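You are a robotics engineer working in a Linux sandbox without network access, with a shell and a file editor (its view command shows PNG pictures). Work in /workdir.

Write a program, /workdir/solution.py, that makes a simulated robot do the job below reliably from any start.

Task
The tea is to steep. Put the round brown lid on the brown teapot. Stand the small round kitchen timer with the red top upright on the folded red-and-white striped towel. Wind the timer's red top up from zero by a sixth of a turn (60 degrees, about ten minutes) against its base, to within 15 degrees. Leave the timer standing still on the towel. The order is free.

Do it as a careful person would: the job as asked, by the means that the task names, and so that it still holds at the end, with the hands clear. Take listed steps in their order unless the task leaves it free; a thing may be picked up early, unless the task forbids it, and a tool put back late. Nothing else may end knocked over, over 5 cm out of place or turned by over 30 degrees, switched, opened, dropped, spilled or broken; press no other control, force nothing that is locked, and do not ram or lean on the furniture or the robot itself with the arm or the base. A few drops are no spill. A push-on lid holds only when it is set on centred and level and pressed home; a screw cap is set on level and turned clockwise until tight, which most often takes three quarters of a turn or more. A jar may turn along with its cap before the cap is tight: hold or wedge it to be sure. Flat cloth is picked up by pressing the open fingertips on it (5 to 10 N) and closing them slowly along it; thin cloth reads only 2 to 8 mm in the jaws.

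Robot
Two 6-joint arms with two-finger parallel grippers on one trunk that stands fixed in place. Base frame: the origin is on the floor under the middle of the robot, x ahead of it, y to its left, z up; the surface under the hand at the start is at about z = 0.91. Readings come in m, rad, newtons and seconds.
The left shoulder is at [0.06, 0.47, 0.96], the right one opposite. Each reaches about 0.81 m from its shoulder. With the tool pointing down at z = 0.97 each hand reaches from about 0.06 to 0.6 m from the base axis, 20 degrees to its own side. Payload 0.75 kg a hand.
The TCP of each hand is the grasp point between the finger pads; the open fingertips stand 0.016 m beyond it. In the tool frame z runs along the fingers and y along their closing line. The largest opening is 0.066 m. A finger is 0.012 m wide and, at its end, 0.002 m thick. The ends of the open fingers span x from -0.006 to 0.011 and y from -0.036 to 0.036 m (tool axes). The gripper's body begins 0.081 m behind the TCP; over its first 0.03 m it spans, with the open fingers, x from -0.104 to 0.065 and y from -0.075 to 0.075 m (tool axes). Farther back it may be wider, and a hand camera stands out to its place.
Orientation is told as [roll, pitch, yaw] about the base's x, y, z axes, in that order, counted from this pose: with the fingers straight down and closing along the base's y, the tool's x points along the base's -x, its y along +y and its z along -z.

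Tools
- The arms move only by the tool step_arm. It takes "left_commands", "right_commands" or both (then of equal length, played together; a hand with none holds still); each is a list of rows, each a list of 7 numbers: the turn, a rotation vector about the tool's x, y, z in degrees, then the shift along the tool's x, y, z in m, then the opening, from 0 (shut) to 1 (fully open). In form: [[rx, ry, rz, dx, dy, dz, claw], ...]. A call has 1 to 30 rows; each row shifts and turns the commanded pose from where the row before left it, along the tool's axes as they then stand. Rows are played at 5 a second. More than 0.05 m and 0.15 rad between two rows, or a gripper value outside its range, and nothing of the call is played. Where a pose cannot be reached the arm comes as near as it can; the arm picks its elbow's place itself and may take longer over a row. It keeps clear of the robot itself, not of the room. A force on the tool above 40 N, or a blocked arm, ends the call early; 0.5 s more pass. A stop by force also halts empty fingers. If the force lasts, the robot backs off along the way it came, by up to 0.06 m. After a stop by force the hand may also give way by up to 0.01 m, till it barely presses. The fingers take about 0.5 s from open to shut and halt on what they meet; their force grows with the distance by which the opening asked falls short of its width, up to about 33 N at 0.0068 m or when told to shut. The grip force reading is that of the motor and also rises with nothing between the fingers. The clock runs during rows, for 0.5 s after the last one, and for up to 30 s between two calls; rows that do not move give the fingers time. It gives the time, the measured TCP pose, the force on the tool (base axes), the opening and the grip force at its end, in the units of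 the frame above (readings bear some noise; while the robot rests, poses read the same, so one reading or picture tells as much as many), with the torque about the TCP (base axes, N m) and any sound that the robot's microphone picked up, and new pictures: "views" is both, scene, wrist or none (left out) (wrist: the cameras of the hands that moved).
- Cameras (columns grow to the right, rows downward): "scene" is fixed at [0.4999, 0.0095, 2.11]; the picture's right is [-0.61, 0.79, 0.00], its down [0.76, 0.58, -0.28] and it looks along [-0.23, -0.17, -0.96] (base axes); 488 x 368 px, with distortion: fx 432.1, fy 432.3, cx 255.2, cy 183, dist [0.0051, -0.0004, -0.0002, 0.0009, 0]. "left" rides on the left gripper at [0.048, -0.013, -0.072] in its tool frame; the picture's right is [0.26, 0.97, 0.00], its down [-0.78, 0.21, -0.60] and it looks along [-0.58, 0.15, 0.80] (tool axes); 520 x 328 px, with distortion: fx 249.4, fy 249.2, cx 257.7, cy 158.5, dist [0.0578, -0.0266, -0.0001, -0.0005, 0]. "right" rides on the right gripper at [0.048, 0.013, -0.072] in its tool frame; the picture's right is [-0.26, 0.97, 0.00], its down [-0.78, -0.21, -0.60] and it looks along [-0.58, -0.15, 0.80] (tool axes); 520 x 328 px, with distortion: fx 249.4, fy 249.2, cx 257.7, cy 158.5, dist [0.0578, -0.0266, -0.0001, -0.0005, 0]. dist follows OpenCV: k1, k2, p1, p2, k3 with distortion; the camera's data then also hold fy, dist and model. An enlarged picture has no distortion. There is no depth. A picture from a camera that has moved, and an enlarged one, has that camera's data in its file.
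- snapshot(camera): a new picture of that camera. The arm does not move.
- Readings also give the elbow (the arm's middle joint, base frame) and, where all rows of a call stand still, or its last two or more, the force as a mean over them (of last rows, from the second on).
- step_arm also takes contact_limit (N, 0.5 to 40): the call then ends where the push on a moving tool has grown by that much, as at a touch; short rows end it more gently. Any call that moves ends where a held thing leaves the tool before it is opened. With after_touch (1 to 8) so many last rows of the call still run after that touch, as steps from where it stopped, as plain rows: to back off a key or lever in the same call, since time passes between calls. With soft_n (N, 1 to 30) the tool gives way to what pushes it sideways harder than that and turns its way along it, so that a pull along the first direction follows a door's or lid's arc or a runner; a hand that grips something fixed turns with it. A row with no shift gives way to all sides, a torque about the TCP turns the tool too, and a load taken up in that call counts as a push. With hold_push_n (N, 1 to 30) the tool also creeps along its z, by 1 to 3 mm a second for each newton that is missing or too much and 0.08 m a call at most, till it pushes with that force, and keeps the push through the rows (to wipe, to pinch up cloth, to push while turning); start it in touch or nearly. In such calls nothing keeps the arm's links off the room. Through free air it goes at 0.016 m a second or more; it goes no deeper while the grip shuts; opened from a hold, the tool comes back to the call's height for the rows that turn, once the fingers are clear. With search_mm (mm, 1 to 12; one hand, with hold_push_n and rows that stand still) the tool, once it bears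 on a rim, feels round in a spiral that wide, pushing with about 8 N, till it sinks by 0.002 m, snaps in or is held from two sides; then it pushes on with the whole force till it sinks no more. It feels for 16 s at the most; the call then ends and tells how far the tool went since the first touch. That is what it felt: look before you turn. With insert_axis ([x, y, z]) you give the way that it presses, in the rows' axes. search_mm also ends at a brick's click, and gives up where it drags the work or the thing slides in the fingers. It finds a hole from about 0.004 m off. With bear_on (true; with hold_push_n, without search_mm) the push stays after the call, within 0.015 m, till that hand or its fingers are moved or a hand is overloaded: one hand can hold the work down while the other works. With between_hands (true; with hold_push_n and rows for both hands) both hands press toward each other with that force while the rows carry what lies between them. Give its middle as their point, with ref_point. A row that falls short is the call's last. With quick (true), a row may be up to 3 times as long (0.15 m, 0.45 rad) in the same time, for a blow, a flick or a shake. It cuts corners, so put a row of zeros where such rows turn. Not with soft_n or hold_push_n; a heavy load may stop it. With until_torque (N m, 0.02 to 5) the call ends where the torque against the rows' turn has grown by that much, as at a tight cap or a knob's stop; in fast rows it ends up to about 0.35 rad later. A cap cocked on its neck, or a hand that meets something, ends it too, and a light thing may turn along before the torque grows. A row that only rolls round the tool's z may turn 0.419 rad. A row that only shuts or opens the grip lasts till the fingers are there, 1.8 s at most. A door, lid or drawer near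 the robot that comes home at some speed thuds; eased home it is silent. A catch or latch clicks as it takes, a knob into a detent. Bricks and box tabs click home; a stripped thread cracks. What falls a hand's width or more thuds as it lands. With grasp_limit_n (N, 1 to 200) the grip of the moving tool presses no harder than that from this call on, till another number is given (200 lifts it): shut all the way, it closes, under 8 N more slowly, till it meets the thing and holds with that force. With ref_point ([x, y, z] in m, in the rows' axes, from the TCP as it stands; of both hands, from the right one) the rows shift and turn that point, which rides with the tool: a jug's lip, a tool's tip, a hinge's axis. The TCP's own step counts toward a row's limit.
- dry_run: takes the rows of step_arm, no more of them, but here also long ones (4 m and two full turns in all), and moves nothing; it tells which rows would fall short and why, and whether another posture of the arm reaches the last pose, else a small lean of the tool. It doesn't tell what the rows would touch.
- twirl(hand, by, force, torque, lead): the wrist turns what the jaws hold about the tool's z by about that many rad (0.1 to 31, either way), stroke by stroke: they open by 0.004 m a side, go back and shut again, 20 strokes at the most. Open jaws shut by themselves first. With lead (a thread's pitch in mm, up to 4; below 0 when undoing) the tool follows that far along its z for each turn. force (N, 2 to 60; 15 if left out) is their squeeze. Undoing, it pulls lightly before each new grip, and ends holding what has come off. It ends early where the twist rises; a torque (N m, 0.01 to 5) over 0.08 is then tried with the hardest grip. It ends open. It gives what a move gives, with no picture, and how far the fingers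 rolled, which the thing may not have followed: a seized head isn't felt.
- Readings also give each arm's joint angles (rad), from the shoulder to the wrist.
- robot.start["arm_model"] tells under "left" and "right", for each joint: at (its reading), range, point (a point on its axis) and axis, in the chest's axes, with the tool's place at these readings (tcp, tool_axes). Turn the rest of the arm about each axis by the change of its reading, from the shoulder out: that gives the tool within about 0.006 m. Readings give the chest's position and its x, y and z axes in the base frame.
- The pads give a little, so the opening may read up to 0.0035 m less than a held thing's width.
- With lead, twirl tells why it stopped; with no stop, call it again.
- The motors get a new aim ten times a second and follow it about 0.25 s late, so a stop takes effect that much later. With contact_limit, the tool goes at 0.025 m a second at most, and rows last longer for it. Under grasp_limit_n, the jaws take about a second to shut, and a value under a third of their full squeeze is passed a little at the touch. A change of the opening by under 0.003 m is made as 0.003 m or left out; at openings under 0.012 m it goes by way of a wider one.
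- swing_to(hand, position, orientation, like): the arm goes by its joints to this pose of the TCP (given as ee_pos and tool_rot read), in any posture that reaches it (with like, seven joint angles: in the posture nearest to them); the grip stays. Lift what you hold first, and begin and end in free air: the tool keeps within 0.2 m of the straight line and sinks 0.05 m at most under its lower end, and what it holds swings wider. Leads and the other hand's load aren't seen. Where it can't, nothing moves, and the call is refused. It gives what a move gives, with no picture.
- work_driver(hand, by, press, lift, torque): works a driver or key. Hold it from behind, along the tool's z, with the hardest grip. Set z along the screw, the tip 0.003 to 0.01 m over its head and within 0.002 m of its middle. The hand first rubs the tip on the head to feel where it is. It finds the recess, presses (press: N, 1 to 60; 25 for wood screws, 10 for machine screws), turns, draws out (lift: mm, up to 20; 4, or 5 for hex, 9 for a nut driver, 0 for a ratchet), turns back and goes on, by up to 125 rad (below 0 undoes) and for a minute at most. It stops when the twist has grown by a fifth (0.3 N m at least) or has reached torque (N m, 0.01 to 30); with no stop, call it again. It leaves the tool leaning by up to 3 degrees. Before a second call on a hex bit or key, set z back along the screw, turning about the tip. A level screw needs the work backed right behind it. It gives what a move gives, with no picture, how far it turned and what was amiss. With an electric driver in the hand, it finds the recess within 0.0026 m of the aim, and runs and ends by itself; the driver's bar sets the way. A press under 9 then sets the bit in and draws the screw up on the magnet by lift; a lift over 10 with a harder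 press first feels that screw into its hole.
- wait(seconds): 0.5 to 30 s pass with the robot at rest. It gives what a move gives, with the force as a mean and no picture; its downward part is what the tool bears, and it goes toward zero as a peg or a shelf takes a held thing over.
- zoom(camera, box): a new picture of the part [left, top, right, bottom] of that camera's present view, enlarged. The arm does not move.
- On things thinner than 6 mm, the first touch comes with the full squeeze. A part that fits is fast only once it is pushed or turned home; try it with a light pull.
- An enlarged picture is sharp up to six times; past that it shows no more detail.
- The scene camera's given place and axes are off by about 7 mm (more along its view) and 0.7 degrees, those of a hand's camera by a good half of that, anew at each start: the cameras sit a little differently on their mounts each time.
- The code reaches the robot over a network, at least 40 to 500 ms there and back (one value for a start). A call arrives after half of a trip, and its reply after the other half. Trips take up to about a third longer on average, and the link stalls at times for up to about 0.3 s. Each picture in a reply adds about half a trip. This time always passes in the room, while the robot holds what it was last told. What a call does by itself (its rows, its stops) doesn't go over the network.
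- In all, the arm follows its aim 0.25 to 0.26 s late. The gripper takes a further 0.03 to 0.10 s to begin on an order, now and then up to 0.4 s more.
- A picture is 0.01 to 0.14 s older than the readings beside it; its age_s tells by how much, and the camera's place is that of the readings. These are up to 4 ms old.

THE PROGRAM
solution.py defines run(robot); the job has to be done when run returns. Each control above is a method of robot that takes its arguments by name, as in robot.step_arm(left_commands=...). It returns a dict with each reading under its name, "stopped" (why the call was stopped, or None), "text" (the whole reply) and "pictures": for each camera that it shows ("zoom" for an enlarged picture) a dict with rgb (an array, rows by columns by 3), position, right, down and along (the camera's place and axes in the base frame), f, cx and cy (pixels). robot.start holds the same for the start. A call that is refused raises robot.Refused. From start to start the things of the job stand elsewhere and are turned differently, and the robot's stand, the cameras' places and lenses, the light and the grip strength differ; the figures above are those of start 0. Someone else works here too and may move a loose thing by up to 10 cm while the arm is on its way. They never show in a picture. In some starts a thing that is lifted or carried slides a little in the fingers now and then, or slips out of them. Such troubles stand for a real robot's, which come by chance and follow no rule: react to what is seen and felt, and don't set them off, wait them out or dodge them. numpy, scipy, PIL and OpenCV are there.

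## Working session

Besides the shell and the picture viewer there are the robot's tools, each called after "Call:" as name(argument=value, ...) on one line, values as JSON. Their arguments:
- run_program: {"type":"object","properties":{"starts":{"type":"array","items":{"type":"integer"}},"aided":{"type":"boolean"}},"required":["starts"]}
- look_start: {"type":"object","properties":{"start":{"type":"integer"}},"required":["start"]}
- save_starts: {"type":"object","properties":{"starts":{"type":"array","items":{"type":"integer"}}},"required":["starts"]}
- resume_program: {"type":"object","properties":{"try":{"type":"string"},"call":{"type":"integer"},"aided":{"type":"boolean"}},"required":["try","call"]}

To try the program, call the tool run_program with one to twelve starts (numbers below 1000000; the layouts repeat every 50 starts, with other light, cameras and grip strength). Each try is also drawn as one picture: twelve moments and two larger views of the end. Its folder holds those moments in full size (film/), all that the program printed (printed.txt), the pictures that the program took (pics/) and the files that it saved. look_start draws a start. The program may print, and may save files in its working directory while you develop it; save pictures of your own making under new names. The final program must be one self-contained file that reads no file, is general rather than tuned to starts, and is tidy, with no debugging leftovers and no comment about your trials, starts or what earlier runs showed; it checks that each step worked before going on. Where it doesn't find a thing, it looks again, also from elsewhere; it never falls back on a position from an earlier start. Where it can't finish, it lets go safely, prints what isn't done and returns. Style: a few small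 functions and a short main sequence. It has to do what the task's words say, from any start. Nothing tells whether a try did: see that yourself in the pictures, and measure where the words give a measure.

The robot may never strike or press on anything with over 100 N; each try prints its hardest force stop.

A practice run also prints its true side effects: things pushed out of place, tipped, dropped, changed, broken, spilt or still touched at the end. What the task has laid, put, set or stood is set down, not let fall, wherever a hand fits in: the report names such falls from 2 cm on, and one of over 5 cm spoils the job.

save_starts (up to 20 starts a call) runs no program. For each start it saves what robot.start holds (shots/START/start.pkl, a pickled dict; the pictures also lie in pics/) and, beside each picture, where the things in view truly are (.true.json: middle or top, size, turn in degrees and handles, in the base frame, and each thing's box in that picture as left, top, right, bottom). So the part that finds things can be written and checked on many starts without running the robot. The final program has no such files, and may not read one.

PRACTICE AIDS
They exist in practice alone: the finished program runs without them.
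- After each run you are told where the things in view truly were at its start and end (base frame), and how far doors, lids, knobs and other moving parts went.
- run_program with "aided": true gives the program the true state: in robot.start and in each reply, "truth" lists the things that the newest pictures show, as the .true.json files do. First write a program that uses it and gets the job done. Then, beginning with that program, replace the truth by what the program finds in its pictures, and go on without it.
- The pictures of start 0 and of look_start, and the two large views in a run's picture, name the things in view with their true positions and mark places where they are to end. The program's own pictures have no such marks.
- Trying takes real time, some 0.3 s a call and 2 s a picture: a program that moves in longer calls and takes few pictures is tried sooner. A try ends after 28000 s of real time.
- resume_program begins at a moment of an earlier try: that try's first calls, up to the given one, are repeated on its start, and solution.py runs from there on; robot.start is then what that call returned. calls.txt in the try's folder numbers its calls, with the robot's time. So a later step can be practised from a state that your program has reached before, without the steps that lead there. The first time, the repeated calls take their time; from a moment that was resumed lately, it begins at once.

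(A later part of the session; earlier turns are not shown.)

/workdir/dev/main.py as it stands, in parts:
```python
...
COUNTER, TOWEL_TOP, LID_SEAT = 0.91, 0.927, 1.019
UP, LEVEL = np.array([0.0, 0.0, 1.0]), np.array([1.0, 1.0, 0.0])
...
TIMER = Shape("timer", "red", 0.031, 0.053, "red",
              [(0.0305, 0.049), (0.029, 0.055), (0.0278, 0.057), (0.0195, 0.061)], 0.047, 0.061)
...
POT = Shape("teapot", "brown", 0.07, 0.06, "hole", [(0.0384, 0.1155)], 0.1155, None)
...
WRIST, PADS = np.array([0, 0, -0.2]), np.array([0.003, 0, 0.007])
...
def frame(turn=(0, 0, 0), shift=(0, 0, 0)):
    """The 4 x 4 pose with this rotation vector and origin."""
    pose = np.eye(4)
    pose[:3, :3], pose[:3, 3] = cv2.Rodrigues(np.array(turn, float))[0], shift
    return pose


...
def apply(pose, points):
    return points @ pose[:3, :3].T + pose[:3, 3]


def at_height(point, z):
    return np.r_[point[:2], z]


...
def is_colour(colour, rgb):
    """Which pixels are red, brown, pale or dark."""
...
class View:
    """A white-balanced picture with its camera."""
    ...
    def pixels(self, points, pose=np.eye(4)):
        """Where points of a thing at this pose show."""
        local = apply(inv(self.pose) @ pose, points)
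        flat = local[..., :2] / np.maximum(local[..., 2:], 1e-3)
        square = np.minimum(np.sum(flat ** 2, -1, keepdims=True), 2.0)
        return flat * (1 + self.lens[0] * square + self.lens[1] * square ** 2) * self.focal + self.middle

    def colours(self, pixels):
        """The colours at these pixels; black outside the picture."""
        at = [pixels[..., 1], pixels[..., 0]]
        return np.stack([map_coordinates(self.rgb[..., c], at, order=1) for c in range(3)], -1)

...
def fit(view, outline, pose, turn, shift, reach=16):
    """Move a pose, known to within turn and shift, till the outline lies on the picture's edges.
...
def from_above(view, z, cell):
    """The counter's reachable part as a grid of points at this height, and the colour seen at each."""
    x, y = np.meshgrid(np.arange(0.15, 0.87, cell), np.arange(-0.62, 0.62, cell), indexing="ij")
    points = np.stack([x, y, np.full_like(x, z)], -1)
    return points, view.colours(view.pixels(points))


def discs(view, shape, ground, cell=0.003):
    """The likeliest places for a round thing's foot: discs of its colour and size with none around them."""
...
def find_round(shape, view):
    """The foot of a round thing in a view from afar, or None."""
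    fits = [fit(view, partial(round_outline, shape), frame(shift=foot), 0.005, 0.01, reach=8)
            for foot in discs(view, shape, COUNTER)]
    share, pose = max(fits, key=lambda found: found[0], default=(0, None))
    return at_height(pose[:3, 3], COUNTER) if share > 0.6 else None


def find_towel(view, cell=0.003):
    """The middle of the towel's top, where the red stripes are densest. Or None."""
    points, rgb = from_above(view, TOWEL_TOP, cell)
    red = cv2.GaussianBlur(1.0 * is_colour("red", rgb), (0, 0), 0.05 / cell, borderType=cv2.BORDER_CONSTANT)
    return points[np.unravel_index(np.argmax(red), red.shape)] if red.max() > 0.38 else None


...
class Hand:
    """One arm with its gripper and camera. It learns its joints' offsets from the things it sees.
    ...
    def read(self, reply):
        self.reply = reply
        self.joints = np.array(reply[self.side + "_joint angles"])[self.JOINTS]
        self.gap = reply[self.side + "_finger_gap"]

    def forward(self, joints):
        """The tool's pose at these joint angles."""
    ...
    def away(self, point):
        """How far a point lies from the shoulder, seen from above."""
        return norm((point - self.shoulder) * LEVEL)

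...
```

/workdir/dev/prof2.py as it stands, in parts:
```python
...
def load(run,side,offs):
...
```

```bash
cd /workdir && cat > dev/fric3.py <<'EOF'
import sys,pickle,types,glob; sys.path.insert(0,'dev')
from main import *
def jac(h,q):
    P=h.forward(q); J=[]
    for e in 1e-5*np.eye(6):
        Q=h.forward(q+e); J.append(np.r_[(Q[:3,3]-P[:3,3]),Rotation.from_matrix(Q[:3,:3]@P[:3,:3].T).as_rotvec()]/1e-5)
    return np.array(J)
if __name__=='__main__':
  for run in sorted(glob.glob(sys.argv[1])):
    log=pickle.load(open(run+'/log.pkl','rb'))[0]
    for side in ('left','right'):
        h=Hand(types.SimpleNamespace(start=log[0][2]),side); prev=h.joints; out=[]
        for i,(n,k,o) in enumerate(log):
            if n=='step_arm' and side+'_commands' in k or n=='swing_to' and k['hand']==side:
                h.read(o); tau=jac(h,h.joints)@np.r_[o[side+'_wrist_force'],o[side+'_ft_torque']]
                w=apply(h.forward(h.joints),WRIST)
                out.append((i,*(h.joints-prev),*tau,h.away(w),norm(w-h.shoulder),norm(o[side+'_wrist_force']))); prev=h.joints
                if len(sys.argv)>2: print(i,side[0],n[:5],np.round(out[-1][1:7],2),tau.round(2),np.round(out[-1][13:],3),o['stopped'] and 'STOP')
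        if len(out)<8: continue
        A=np.array(out); d=A[:,1:7]; T=A[:,7:13]
        f=lambda v:('%5.2f±%4.2f'%(np.median(v),1.48*np.median(np.abs(v-np.median(v)))) if len(v)>1 else '    -     ')
        far=A[:,13]>0.48
        print(run[5:],side[0],'sh far dn',f(T[far&(d[:,1]>0.03),1]),'up',f(T[far&(d[:,1]<-0.03),1]),'near dn',f(T[~far&(d[:,1]>0.03),1]),'up',f(T[~far&(d[:,1]<-0.03),1]),'el dn',f(T[d[:,2]>0.03,2]),'up',f(T[d[:,2]<-0.03,2]),'wr',f(T[d[:,4]>0.03,4]),f(T[d[:,4]<-0.03,4]))
EOF
python3 dev/fric3.py 'runs/01[123]_*'; python3 dev/fric3.py 'runs/013_start7' v | grep ' r ' | tail -52
```

```text
011_start22 l sh far dn     -      up     -      near dn  1.84±0.11 up  0.22±0.24 el dn -5.05±1.77 up  4.68±2.05 wr  0.78±1.57 -0.64±3.86
011_start22 r sh far dn     -      up     -      near dn     -      up  1.16±1.07 el dn -3.55±0.80 up  4.25±2.15 wr  0.92±2.44 -1.65±1.18
011_start5 l sh far dn     -      up     -      near dn  1.12±1.52 up  0.15±0.45 el dn -3.85±0.56 up  3.93±1.69 wr  0.15±2.06 -0.23±2.53
012_start22 r sh far dn  2.65±0.41 up  0.01±0.85 near dn -0.31±2.40 up -0.07±0.65 el dn -4.77±1.65 up  5.67±0.89 wr  2.27±4.76  0.36±4.63
012_start38 r sh far dn  4.19±0.47 up  5.36±0.34 near dn  0.62±1.42 up -0.02±0.78 el dn -5.18±1.30 up  5.30±1.29 wr  1.44±0.88 -2.11±1.90
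012_start5 r sh far dn     -      up     -      near dn  1.10±3.82 up -0.20±0.39 el dn -4.10±0.94 up  5.22±2.21 wr  2.00±3.06 -2.15±2.10
013_start0 l sh far dn  3.50±0.10 up  0.01±0.30 near dn  1.37±0.27 up -0.18±1.03 el dn -3.77±1.92 up  5.19±1.01 wr  2.40±3.77 -0.33±0.58
013_start0 r sh far dn  4.60±0.14 up     -      near dn  1.54±3.26 up -0.30±0.50 el dn -4.44±1.82 up  6.83±1.41 wr  3.03±4.33 -2.18±2.38
013_start10 l sh far dn  4.60±0.39 up     -      near dn  1.38±0.35 up -0.10±0.60 el dn -3.53±0.91 up  4.74±0.66 wr  2.25±2.52 -0.71±0.94
013_start10 r sh far dn  3.56±1.52 up     -      near dn  0.04±3.36 up -0.56±1.01 el dn -4.78±1.23 up  6.31±1.65 wr -2.40±4.41 -1.89±3.14
013_start16 l sh far dn  5.13±0.26 up     -      near dn  1.41±0.22 up  0.13±1.15 el dn -4.03±0.75 up  5.06±0.75 wr  0.71±2.79 -0.66±0.72
013_start16 r sh far dn  2.92±0.01 up     -      near dn -0.00±2.20 up  0.51±1.20 el dn -3.66±1.43 up  6.00±0.72 wr  0.36±5.10 -0.82±2.73
013_start21 l sh far dn  5.28±0.39 up     -      near dn  1.04±0.45 up  0.51±1.31 el dn -3.73±1.02 up  4.70±0.83 wr  0.40±3.02 -0.49±0.48
013_start21 r sh far dn     -      up     -      near dn  1.59±0.76 up -0.11±0.33 el dn -3.56±0.45 up  4.70±1.68 wr -0.17±5.18 -0.54±1.69
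013_start22 l sh far dn  0.94±5.40 up     -      near dn  2.19±0.22 up  0.19±2.05 el dn -3.46±0.92 up  5.66±1.75 wr  0.49±4.17 -0.76±0.31
013_start22 r sh far dn  3.48±0.49 up     -      near dn -1.53±2.07 up  0.11±0.98 el dn -3.55±1.22 up  4.63±1.37 wr -1.17±4.72  0.39±4.37
013_start7 l sh far dn     -      up     -      near dn  2.10±0.34 up  0.06±0.10 el dn -3.47±0.68 up  5.74±0.48 wr -0.41±1.54 -0.95±2.97
013_start7 r sh far dn  4.22±1.12 up -0.94±2.35 near dn  1.76±1.88 up -0.05±0.16 el dn -4.72±1.37 up  7.13±1.68 wr  2.92±5.30 -0.80±2.85
43 r step_ [-0.    0.    0.02  0.   -0.03 -0.  ] [-0.05 -7.85 -7.93 -0.07 -4.57  0.06] [ 0.526  0.589 25.589] None
44 r step_ [ 0.    0.01 -0.01  0.    0.01 -0.  ] [0.21 0.82 3.13 0.06 3.   0.02] [ 0.528  0.59  17.965] None
45 r step_ [-0.   -0.1   0.01  0.    0.07  0.01] [ 0.19  2.09 -1.36  0.06 -2.88 -0.02] [ 0.501  0.589 16.006] None
46 r step_ [ 0.01 -0.01 -0.01  0.   -0.02 -0.01] [-0.41  2.12 -0.58 -0.15 -1.71  0.02] [ 0.496  0.59  12.99 ] None
47 r swing [-0.43 -1.05  1.04  0.01  0.65  0.03] [ 0.19 -0.1  -4.34  0.18 -2.73  0.09] [ 0.2    0.445 15.329] None
75 r step_ [ 1.16  1.   -1.01 -0.01 -0.22 -0.03] [-0.24  4.78  7.85  0.    6.02  0.  ] [ 0.483  0.588 33.813] None
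76 r step_ [ 0.    0.01 -0.01  0.    0.    0.  ] [-0.35  4.69  7.67 -0.03  5.92 -0.02] [ 0.484  0.589 33.335] None
77 r step_ [ 0.01 -0.04  0.37  0.   -0.53  0.29] [-0.19 -2.32 -4.81 -0.11 -3.01 -0.04] [ 0.494  0.553 17.402] None
78 r step_ [ 0.    0.    0.01 -0.   -0.01  0.01] [-0.8  -2.53 -5.01 -0.19 -3.07  0.02] [ 0.494  0.553 17.853] None
79 r step_ [-0.02  0.24 -0.41 -0.   -0.02 -0.3 ] [ 0.8   4.24  7.63  0.14  6.39 -0.04] [ 0.538  0.591 35.494] None
80 r step_ [ 0.   -0.11  0.34 -0.   -0.08 -0.  ] [ 0.35 -1.67 -7.52  0.07 -5.92 -0.  ] [ 0.523  0.561 33.378] None
81 r step_ [-0.  0.  0.  0.  0.  0.] [ 0.87 -2.04 -7.35  0.22 -5.59  0.01] [ 0.523  0.561 31.446] None
82 r step_ [ 0.    0.17 -0.31  0.    0.08  0.  ] [ 0.62  4.54  7.89  0.11  6.38 -0.06] [ 0.553  0.59  35.012] None
83 r step_ [ 0.    0.04  0.01  0.   -0.01  0.  ] [-0.08  3.02  6.38 -0.02  5.49 -0.02] [ 0.56   0.589 30.449] None
84 r step_ [ 0.   -0.    0.   -0.01 -0.    0.  ] [-0.63 -1.78 -0.79 -0.08  0.22  0.04] [0.56  0.589 3.534] None
85 r step_ [ 0.    0.01  0.01  0.   -0.01  0.  ] [ 0.54  2.77  5.52  0.06  4.54 -0.04] [ 0.561  0.588 25.956] None
86 r step_ [ 0.    0.   -0.    0.    0.   -0.01] [ 0.64  1.33  3.95  0.03  3.54 -0.08] [ 0.561  0.588 21.365] None
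87 r step_ [-0.    0.    0.    0.    0.01 -0.  ] [ 0.72 -0.27  1.36  0.03  1.77 -0.07] [0.562 0.588 9.203] None
89 r step_ [-0.   -0.06 -0.05 -0.    0.05  0.01] [-0.11 -0.94 -1.18 -0.01 -0.79  0.03] [0.548 0.592 4.935] STOP
90 r step_ [ 0.  0.  0.  0. -0.  0.] [-0.16 -3.81 -4.77 -0.02 -3.29 -0.  ] [ 0.548  0.592 18.848] None
91 r step_ [ 0.    0.   -0.12  0.    0.12 -0.01] [-0.22  1.99  3.86 -0.05  3.82 -0.01] [ 0.54   0.598 20.147] STOP
92 r step_ [-0.   -0.16  0.13  0.   -0.21  0.  ] [-0.11 -2.53 -7.08 -0.15 -6.57 -0.05] [ 0.506  0.591 37.891] None
93 r swing [-1.15 -1.08  1.04  0.01  0.82  0.03] [ 0.16 -0.03 -3.94  0.09 -2.57  0.12] [ 0.2    0.445 14.01 ] None
95 r step_ [ 1.17  0.99 -1.   -0.01 -0.22 -0.03] [-0.95  4.22  7.66 -0.33  6.1  -0.02] [ 0.482  0.588 33.96 ] None
96 r step_ [ 0.    0.   -0.01  0.    0.    0.  ] [-0.63  4.42  7.76 -0.2   6.12  0.01] [ 0.482  0.588 34.18 ] None
97 r step_ [ 0.01 -0.03  0.33  0.   -0.52  0.3 ] [-0.22 -2.75 -2.11 -0.14 -0.44 -0.05] [0.494 0.556 6.058] None
98 r step_ [0. 0. 0. 0. 0. 0.] [-0.03 -3.21 -2.12 -0.06 -0.21 -0.04] [0.494 0.556 6.432] None
99 r step_ [-0.02  0.23 -0.35  0.   -0.07 -0.3 ] [ 0.3   3.46  7.13 -0.01  6.3  -0.03] [ 0.537  0.589 32.1  ] None
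100 r step_ [ 0.   -0.1   0.31 -0.   -0.06 -0.  ] [ 0.76 -2.02 -7.71  0.07 -5.87 -0.04] [ 0.523  0.56  33.306] None
101 r step_ [ 0. -0.  0.  0.  0.  0.] [ 0.59 -0.72 -6.58  0.04 -5.36 -0.05] [ 0.522  0.56  31.583] None
102 r step_ [ 0.    0.18 -0.34  0.    0.1   0.  ] [-0.43  4.22  7.95 -0.1   6.69 -0.02] [ 0.554  0.591 37.158] None
103 r step_ [ 0.    0.02  0.01 -0.   -0.01 -0.  ] [-0.45 -4.72 -3.86 -0.06 -1.64  0.04] [ 0.558  0.59  11.359] None
104 r step_ [-0.    0.01 -0.   -0.    0.   -0.  ] [ 0.4  -2.56 -1.13  0.21  0.28  0.06] [0.56  0.59  4.864] None
105 r step_ [ 0.    0.01  0.01  0.   -0.01  0.01] [-0.22 -0.44  1.31 -0.07  1.63 -0.06] [ 0.563  0.59  10.795] None
106 r step_ [ 0.    0.01 -0.    0.   -0.    0.  ] [-0.84 -7.52 -7.64 -0.24 -4.39  0.01] [ 0.563  0.59  25.18 ] None
108 r step_ [-0.01 -0.06 -0.02  0.01  0.03 -0.  ] [0.49 6.73 3.56 0.16 0.3  0.01] [ 0.552  0.591 10.968] None
109 r step_ [-0.01 -0.06  0.09 -0.   -0.03  0.  ] [0.12 5.48 8.61 0.03 6.32 0.01] [ 0.542  0.584 33.892] STOP
110 r step_ [ 0.    0.06 -0.13  0.    0.09  0.  ] [-0.15  6.25  9.18 -0.16  7.31 -0.09] [ 0.549  0.593 39.218] None
111 r step_ [ 0.01  0.    0.    0.   -0.04 -0.  ] [ 0.02 -1.   -3.98 -0.02 -4.    0.  ] [ 0.549  0.593 24.36 ] None
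112 r step_ [ 0. -0.  0.  0. -0.  0.] [ 0.04 -1.99 -5.1   0.07 -4.77  0.08] [ 0.549  0.593 28.011] None
113 r step_ [-0.01  0.01  0.09  0.   -0.08 -0.01] [ 0.01 -1.94 -1.33  0.12 -0.37  0.08] [0.554 0.587 3.581] None
114 r step_ [ 0.01  0.    0.01 -0.01  0.02  0.01] [-0.21  2.97  5.48  0.06  4.26  0.04] [ 0.554  0.586 24.384] None
115 r step_ [ 0.    0.    0.    0.   -0.02 -0.  ] [ 0.85 -3.11 -4.13  0.23 -2.68  0.03] [ 0.555  0.586 16.227] None
116 r step_ [-0.    0.    0.03  0.   -0.02  0.  ] [ 0.09 -2.42 -4.22  0.1  -3.05  0.03] [ 0.555  0.584 18.479] None
117 r step_ [ 0.    0.    0.   -0.01  0.    0.01] [-0.72  3.03  5.01 -0.06  3.8   0.02] [ 0.555  0.584 19.941] None
118 r step_ [ 0.    0.01  0.02  0.01 -0.03 -0.01] [ 0.16 -4.   -3.71 -0.06 -1.68 -0.05] [ 0.557  0.582 11.276] None
119 r step_ [-0.  0.  0.  0.  0.  0.] [-0.52  1.75  4.78 -0.02  3.9   0.05] [ 0.557  0.582 23.662] None
120 r step_ [ 0.   -0.07 -0.12  0.    0.2   0.  ] [-0.74  6.18  3.96 -0.22  0.99 -0.03] [ 0.539  0.591 10.749] None
121 r step_ [-0.   -0.05  0.01  0.   -0.03 -0.01] [-0.65 -3.7  -3.01 -0.28 -1.59 -0.02] [0.526 0.59  6.674] STOP
122 r step_ [ 0.   -0.06 -0.04  0.   -0.04  0.  ] [-0.13  0.1   0.02 -0.01 -0.03  0.02] [0.508 0.593 0.332] STOP
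123 r step_ [-0.   -0.04  0.04 -0.   -0.04  0.  ] [-0.12 -0.64 -1.6   0.01 -1.47  0.04] [0.5   0.59  8.016] STOP
013_start7 r sh far dn  4.22±1.12 up -0.94±2.35 near dn  1.76±1.88 up -0.05±0.16 el dn -4.72±1.37 up  7.13±1.68 wr  2.92±5.30 -0.80±2.85
```

```bash
cd /workdir && cat > dev/t_moved2.py <<'EOF'
import pickle,sys,glob,numpy as np
sys.path.insert(0,'dev')
from main import *
def sw(a,b,colour,spot,shift=np.zeros(3)):
    points,old=from_above(a,spot[2],0.003); new=b.colours(b.pixels(points-shift))
    cls=lambda v:1*is_colour(colour,v)-1*is_colour('pale',v)
    o,n=cls(old),cls(new); m=norm(points-spot,axis=-1)<0.125
    return ((o==1)&(n==-1))[m].mean(),((o==-1)&(n==1))[m].mean()
for run in sorted(glob.glob(sys.argv[1])):
    log,_=pickle.load(open(f'{run}/log.pkl','rb'))
    lines=[l.split() for l in open(f'{run}/out.txt')]
    for l in lines:
        if l[2]=='located' and l[3] in('towel','teapot'):
            i=int(l[0]); base=View(log[i][2]['pictures']['scene']); colour='red' if l[3]=='towel' else 'brown'
            spot=find_towel(base) if colour=='red' else find_round(POT,base)+0.06*UP
        if l[2]=='has_moved':
            v=View(log[int(l[0])][2]['pictures']['scene'])
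            print(run[5:],l[0],colour,np.round(sw(base,v,colour,spot),3), 'shifted 5cm min',np.round(min(sum(sw(base,v,colour,spot,0.05*np.array([np.cos(a),np.sin(a),0]))) for a in np.arange(0,6.28,0.5)),3))
EOF
python3 dev/t_moved2.py 'runs/013_*'
```

```text
013_start0 23 brown [0. 0.] shifted 5cm min 0.12
013_start0 27 brown [0. 0.] shifted 5cm min 0.037
013_start0 169 red [0. 0.] shifted 5cm min 0.246
013_start0 173 red [0.    0.015] shifted 5cm min 0.148
013_start10 21 brown [0. 0.] shifted 5cm min 0.179
013_start10 25 brown [0. 0.] shifted 5cm min 0.105
013_start10 95 red [0. 0.] shifted 5cm min 0.194
013_start10 99 red [0.003 0.018] shifted 5cm min 0.142
013_start10 124 red [0. 0.] shifted 5cm min 0.194
013_start10 128 red [0.003 0.018] shifted 5cm min 0.137
013_start10 153 red [0. 0.] shifted 5cm min 0.194
013_start10 157 red [0.003 0.018] shifted 5cm min 0.143
013_start10 182 red [0. 0.] shifted 5cm min 0.193
013_start10 186 red [0.003 0.017] shifted 5cm min 0.141
013_start16 22 brown [0. 0.] shifted 5cm min 0.163
013_start16 26 brown [0. 0.] shifted 5cm min 0.097
013_start16 108 red [0. 0.] shifted 5cm min 0.194
013_start16 112 red [0.007 0.03 ] shifted 5cm min 0.156
013_start16 137 red [0. 0.] shifted 5cm min 0.195
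013_start16 141 red [0.008 0.028] shifted 5cm min 0.156
013_start16 169 red [0. 0.] shifted 5cm min 0.193
013_start16 173 red [0.008 0.029] shifted 5cm min 0.157
013_start16 198 red [0. 0.] shifted 5cm min 0.192
013_start16 202 red [0.007 0.03 ] shifted 5cm min 0.15
013_start16 229 red [0. 0.] shifted 5cm min 0.194
013_start16 233 red [0.008 0.028] shifted 5cm min 0.15
013_start21 20 brown [0. 0.] shifted 5cm min 0.196
013_start21 24 brown [0. 0.] shifted 5cm min 0.1
013_start21 84 red [0. 0.] shifted 5cm min 0.249
013_start21 88 red [0.007 0.021] shifted 5cm min 0.2
013_start21 113 red [0. 0.] shifted 5cm min 0.25
013_start21 117 red [0.008 0.021] shifted 5cm min 0.202
013_start21 143 red [0. 0.] shifted 5cm min 0.251
013_start21 147 red [0.007 0.019] shifted 5cm min 0.2
013_start21 172 red [0. 0.] shifted 5cm min 0.248
013_start21 176 red [0.008 0.021] shifted 5cm min 0.199
013_start21 201 red [0. 0.] shifted 5cm min 0.248
013_start21 205 red [0.007 0.019] shifted 5cm min 0.199
013_start22 20 brown [0. 0.] shifted 5cm min 0.172
013_start22 24 brown [0. 0.] shifted 5cm min 0.094
013_start22 87 red [0. 0.] shifted 5cm min 0.263
013_start22 91 red [0.004 0.007] shifted 5cm min 0.189
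013_start7 34 brown [0. 0.] shifted 5cm min 0.116
013_start7 38 brown [0.    0.022] shifted 5cm min 0.031
013_start7 88 red [0.    0.001] shifted 5cm min 0.253
013_start7 107 red [0.    0.001] shifted 5cm min 0.261
```

```bash
cd /workdir && cat > /tmp/v.py <<'EOF'
import pickle,sys,numpy as np,cv2
sys.path.insert(0,'dev')
from main import *
ims=[]
for run in ('013_start22','013_start0'):
    log,ex=pickle.load(open(f'runs/{run}/log.pkl','rb'))
    sc=[r['pictures']['scene'] for n,k,r in log if n=='snapshot'][-1]
    v=View(sc); t=find_towel(v); c=v.pixels(t).astype(int)
    print(run,find_round(TIMER,v),list(discs(v,TIMER,TOWEL_TOP)))
    a=cv2.resize(sc['rgb'][c[1]-41:c[1]+41,c[0]-65:c[0]+65],None,fx=4,fy=4,interpolation=cv2.INTER_CUBIC)
    e=[e for e in ex if e[0]=='view'][-1]; w=log[e[1]][2]['pictures'][e[4]]['rgb']
    ims.append(np.hstack([a,w]))
cv2.imwrite('dev/m1.png',np.vstack(ims)[...,::-1])
EOF
python3 /tmp/v.py; grep sight runs/013_start22/out.txt | tail -1;  grep sight runs/013_start0/out.txt | tail -1
```

```text
013_start22 None []
013_start0 None []
101 129.0 sight l timer [0.91] raw [ 4.689e-01 -2.000e-04  9.257e-01] -> [ 0.4685 -0.      0.9261] [-0.  -0.1] offs [-0.   0.1  0.2  1.5 -1.9  2.3] kitchen timer:[0.467, 0.006, 0.944] yaw-148.0 tilt0 dial:57.3
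184 293.3 sight r timer [0.92] raw [ 0.437  -0.1767  0.9265] -> [ 0.4376 -0.1762  0.9266] [0.3 0.3] offs [ 0.   0.7 -0.6 -1.2 -0.3 -0.1] kitchen timer:[0.433, -0.175, 0.944] yaw49.0 tilt0 dial:53.8
```

View /workdir/dev/m1.png

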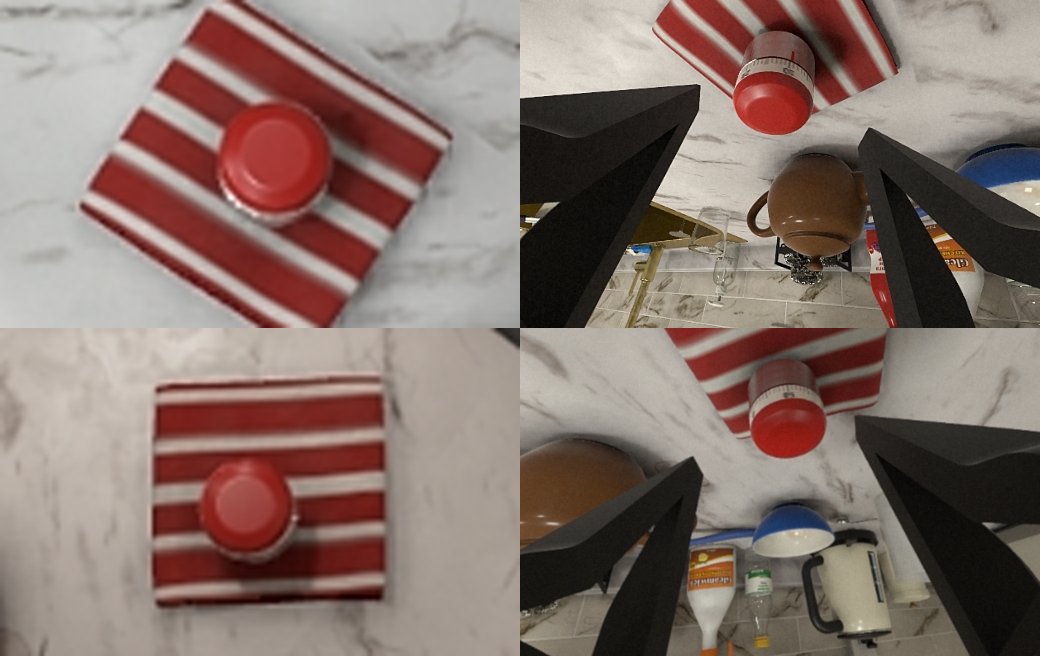

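```bash
cd /workdir && cat dev/t_scene.py; cat > dev/t_disc.py <<'EOF'
import pickle,sys,glob,json,numpy as np
sys.path.insert(0,'dev')
from main import *
def discs2(view, shape, ground, cell=0.003, pen=1.0):
    points, rgb = from_above(view, ground + shape.height, cell)
    own = is_colour(shape.colour, rgb) & ~is_colour("pale", rgb)
    size = int(1.5 * shape.radius / cell)
    radius = np.hypot(*np.mgrid[-size:size + 1, -size:size + 1]) * cell / shape.radius
    disc, around = radius < 0.95, (radius > 1.1) & (radius < 1.45)
    score = cv2.filter2D(own - 1.0 * (~own & ~is_colour("dark", rgb)), -1, disc / disc.sum())
    score -= cv2.filter2D(pen * own, -1, around / around.sum())
    for _ in range(3):
        best = np.unravel_index(np.argmax(score), score.shape)
        yield at_height(points[best], ground),score[best]
        score[norm(points - points[best], axis=-1) < 1.5 * shape.radius] = -1
def show(name,v,t):
    out=[]
    for foot,sc in discs2(v,TIMER,COUNTER):
        sh,p=fit(v, partial(round_outline, TIMER), frame(shift=foot), 0.005, 0.01, reach=8)
        out.append(f"{'*' if norm((foot-t)[:2])<0.03 else ' '}{sc:5.2f}/{sh:4.2f} ({foot[0]:.2f},{foot[1]:5.2f})")
    print(name,*out)
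for run in ('013_start22','013_start0'):
    log,ex=pickle.load(open(f'runs/{run}/log.pkl','rb'))
    r=[r for n,k,r in log if n=='snapshot'][-1]
    show(run,View(r['pictures']['scene']),np.array([x for x in r['truth'] if x['name']=='kitchen timer'][0]['centre']))
for s in range(40):
    st=pickle.load(open(f'shots/{s}/start.pkl','rb'))
    t=json.load(open(glob.glob(f'shots/{s}/pics/*scene.true.json')[0])); t=t if isinstance(t,list) else t['things']; t={x['name']:x for x in t}
    show(s,View(st['pictures']['scene']),np.array(t['kitchen timer']['centre']) if 'kitchen timer' in t else np.zeros(3))
EOF
python3 dev/t_disc.py
```

```text
import sys,pickle,json,time; sys.path.insert(0,'dev')
from main import *
for s in range(40):
    st=pickle.load(open(f'shots/{s}/start.pkl','rb')); T={x['name']:x for x in json.load(open(f'shots/{s}/pics/000_scene.true.json'))['things']}
    v=View(st['pictures']['scene']); line=f'{s:2}'
    for sh,n in ((TIMER,'dial'),(LID,'teapot lid'),(POT,'teapot')):
        r=[]
        for p in discs(v,sh,COUNTER):
            q,P=fit(v,partial(round_outline,sh),frame(shift=p),0.005,0.01,8)
            r.append(f"{1000*norm(P[:2,3]-T[n]['centre'][:2]):.0f}:{q:.2f}")
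        line+=f" | {' '.join(r):27}"
    w=find_towel(v); t=find_round(TIMER,v)
    print(line,None if w is None else ((w[:2]-T['folded tea towel']['centre'][:2])*1000).round(),None if w is None else ((w[:2]-t[:2]+T['dial']['centre'][:2]-T['folded tea towel']['centre'][:2])*1000).round())
013_start22 * 0.35/0.35 (0.47, 0.00)   0.19/0.35 (0.51, 0.04)   0.15/0.30 (0.42, 0.03)
013_start0 * 0.31/0.23 (0.45,-0.18)   0.21/0.36 (0.38,-0.16)   0.12/0.28 (0.50,-0.19)
0 * 1.00/1.00 (0.29, 0.12)   0.26/0.39 (0.38,-0.16)   0.23/0.42 (0.44,-0.24)
1 * 0.98/1.00 (0.30, 0.04)   0.23/0.50 (0.42,-0.05)   0.21/0.46 (0.42, 0.02)
2 * 0.95/1.00 (0.40, 0.24)   0.34/0.49 (0.35, 0.08)   0.23/0.39 (0.31,-0.03)
3 * 0.97/1.00 (0.41, 0.35)   0.28/0.49 (0.39, 0.12)   0.24/0.46 (0.40, 0.06)
4 * 0.99/1.00 (0.39, 0.33)   0.23/0.38 (0.45, 0.09)   0.20/0.40 (0.38,-0.01)
5 * 1.00/1.00 (0.30, 0.25)   0.23/0.35 (0.40,-0.03)   0.23/0.25 (0.34,-0.01)
6 * 1.00/1.00 (0.39, 0.31)   0.22/0.35 (0.39, 0.11)   0.21/0.38 (0.36, 0.00)
7 * 0.98/1.00 (0.40, 0.08)   0.24/0.35 (0.51,-0.12)   0.23/0.33 (0.42,-0.14)
8 * 1.00/1.00 (0.26, 0.35)   0.30/0.36 (0.36, 0.06)   0.26/0.38 (0.44, 0.02)
9 * 0.97/1.00 (0.41, 0.21)   0.23/0.33 (0.32,-0.01)   0.22/0.31 (0.44,-0.02)
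10 * 0.95/1.00 (0.36, 0.19)   0.20/0.39 (0.49, 0.05)   0.19/0.44 (0.48,-0.05)
11 * 1.00/1.00 (0.34, 0.25)   0.27/0.28 (0.33, 0.03)   0.22/0.07 (0.54,-0.62)
12 * 1.00/1.00 (0.32, 0.30)   0.26/0.38 (0.38, 0.11)   0.22/0.40 (0.41,-0.01)
13 * 0.99/1.00 (0.37, 0.35)   0.20/0.35 (0.41, 0.10)   0.19/0.23 (0.31, 0.17)
14 * 1.00/1.00 (0.34, 0.33)   0.23/0.47 (0.45, 0.02)   0.23/0.51 (0.38, 0.09)
15 * 0.99/1.00 (0.38, 0.22)   0.30/0.38 (0.39, 0.04)   0.20/0.34 (0.46, 0.02)
16 * 1.00/1.00 (0.33, 0.19)   0.21/0.45 (0.45, 0.03)   0.21/0.50 (0.48,-0.06)
17 * 0.97/1.00 (0.41, 0.20)   0.20/0.21 (0.38, 0.04)   0.19/0.34 (0.49,-0.01)
18 * 0.99/0.96 (0.26, 0.25)   0.28/0.36 (0.42, 0.16)   0.26/0.39 (0.51, 0.14)
19 * 0.99/1.00 (0.41, 0.33)   0.28/0.49 (0.41, 0.10)   0.23/0.49 (0.43, 0.03)
20 * 1.00/1.00 (0.31, 0.28)   0.23/0.36 (0.37, 0.01)   0.23/0.40 (0.43,-0.06)
21 * 0.95/0.78 (0.34, 0.23)   0.35/0.45 (0.37,-0.04)   0.20/0.40 (0.33,-0.13)
22 * 0.97/1.00 (0.46, 0.17)   0.23/0.31 (0.52, 0.04)   0.20/0.33 (0.42, 0.03)
23 * 1.00/1.00 (0.31, 0.30)   0.22/0.38 (0.47,-0.02)   0.18/0.40 (0.43,-0.11)
24 * 0.96/0.89 (0.40, 0.33)   0.24/0.36 (0.37, 0.11)   0.20/0.38 (0.26, 0.16)
25 * 0.97/1.00 (0.36, 0.30)   0.29/0.33 (0.47, 0.01)   0.25/0.39 (0.37, 0.02)
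26 * 1.00/1.00 (0.30, 0.29)   0.22/0.36 (0.41, 0.03)   0.21/0.35 (0.31, 0.07)
27 * 1.00/1.00 (0.32, 0.24)   0.25/0.35 (0.43, 0.11)   0.23/0.31 (0.37, 0.00)
28 * 1.00/1.00 (0.42, 0.27)   0.24/0.45 (0.43, 0.04)   0.21/0.41 (0.52, 0.08)
29 * 1.00/1.00 (0.28, 0.21)   0.22/0.35 (0.36, 0.06)   0.21/0.34 (0.42,-0.04)
30 * 0.99/1.00 (0.42, 0.34)   0.19/0.31 (0.45,-0.03)   0.15/0.34 (0.35,-0.04)
31 * 1.00/1.00 (0.38, 0.43)   0.18/0.42 (0.45, 0.19)   0.12/0.40 (0.55, 0.18)
32 * 0.97/1.00 (0.33, 0.18)   0.24/0.34 (0.55, 0.09)   0.19/0.39 (0.45, 0.09)
33 * 0.99/1.00 (0.44, 0.27)   0.24/0.44 (0.36, 0.10)   0.23/0.45 (0.46, 0.09)
34 * 1.00/1.00 (0.29, 0.21)   0.26/0.41 (0.43, 0.06)   0.22/0.39 (0.54, 0.10)
35 * 1.00/1.00 (0.45, 0.27)   0.21/0.45 (0.36,-0.01)   0.18/0.42 (0.41, 0.07)
36 * 0.98/1.00 (0.27, 0.23)   0.29/0.39 (0.42, 0.08)   0.23/0.31 (0.37, 0.07)
37 * 0.95/1.00 (0.43, 0.26)   0.21/0.34 (0.57, 0.10)   0.17/0.41 (0.47, 0.07)
38 * 1.00/1.00 (0.32, 0.34)   0.23/0.36 (0.43,-0.04)   0.23/0.31 (0.38, 0.03)
39 * 0.97/1.00 (0.41, 0.38)   0.19/0.44 (0.44, 0.14)   0.17/0.38 (0.33, 0.11)
```

```bash
cd /workdir && python3 dev/t_scene.py | awk -F'[[]' '{print $2,$3}' | tr -d ']' | awk '{printf "%.0f/%.0f ", sqrt($1^2+$2^2), sqrt($3^2+$4^2)}'; echo; python3 - <<'EOF'
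import json,glob
t=json.load(open('/workdir/shots/3/pics/000_scene.true.json'))['things']
for x in t: print(x['name'],x['centre'],x['size'])
EOF
```

```text
25/6 17/5 17/13 2/6 16/6 13/13 18/23 10/5 15/12 5/8 15/9 7/5 4/1 16/10 12/13 6/4 13/8 13/4 10/12 27/8 10/6 12/27 6/4 4/5 18/23 10/8 11/2 12/4 13/16 12/2 7/5 8/11 12/4 12/7 16/13 9/15 0/0 10/2 12/7 19/2 
teapot lid [0.397, -0.11, 0.93] [0.086, 0.086, 0.04]
teapot [0.62, -0.16, 0.969] [0.253, 0.14, 0.119]
kitchen timer [0.413, 0.343, 0.927] [0.062, 0.062, 0.034]
folded tea towel [0.441, 0.101, 0.918] [0.158, 0.164, 0.017]Traceback (most recent call last):
  File "<stdin>", line 3, in <module>
KeyError: 'size'
```

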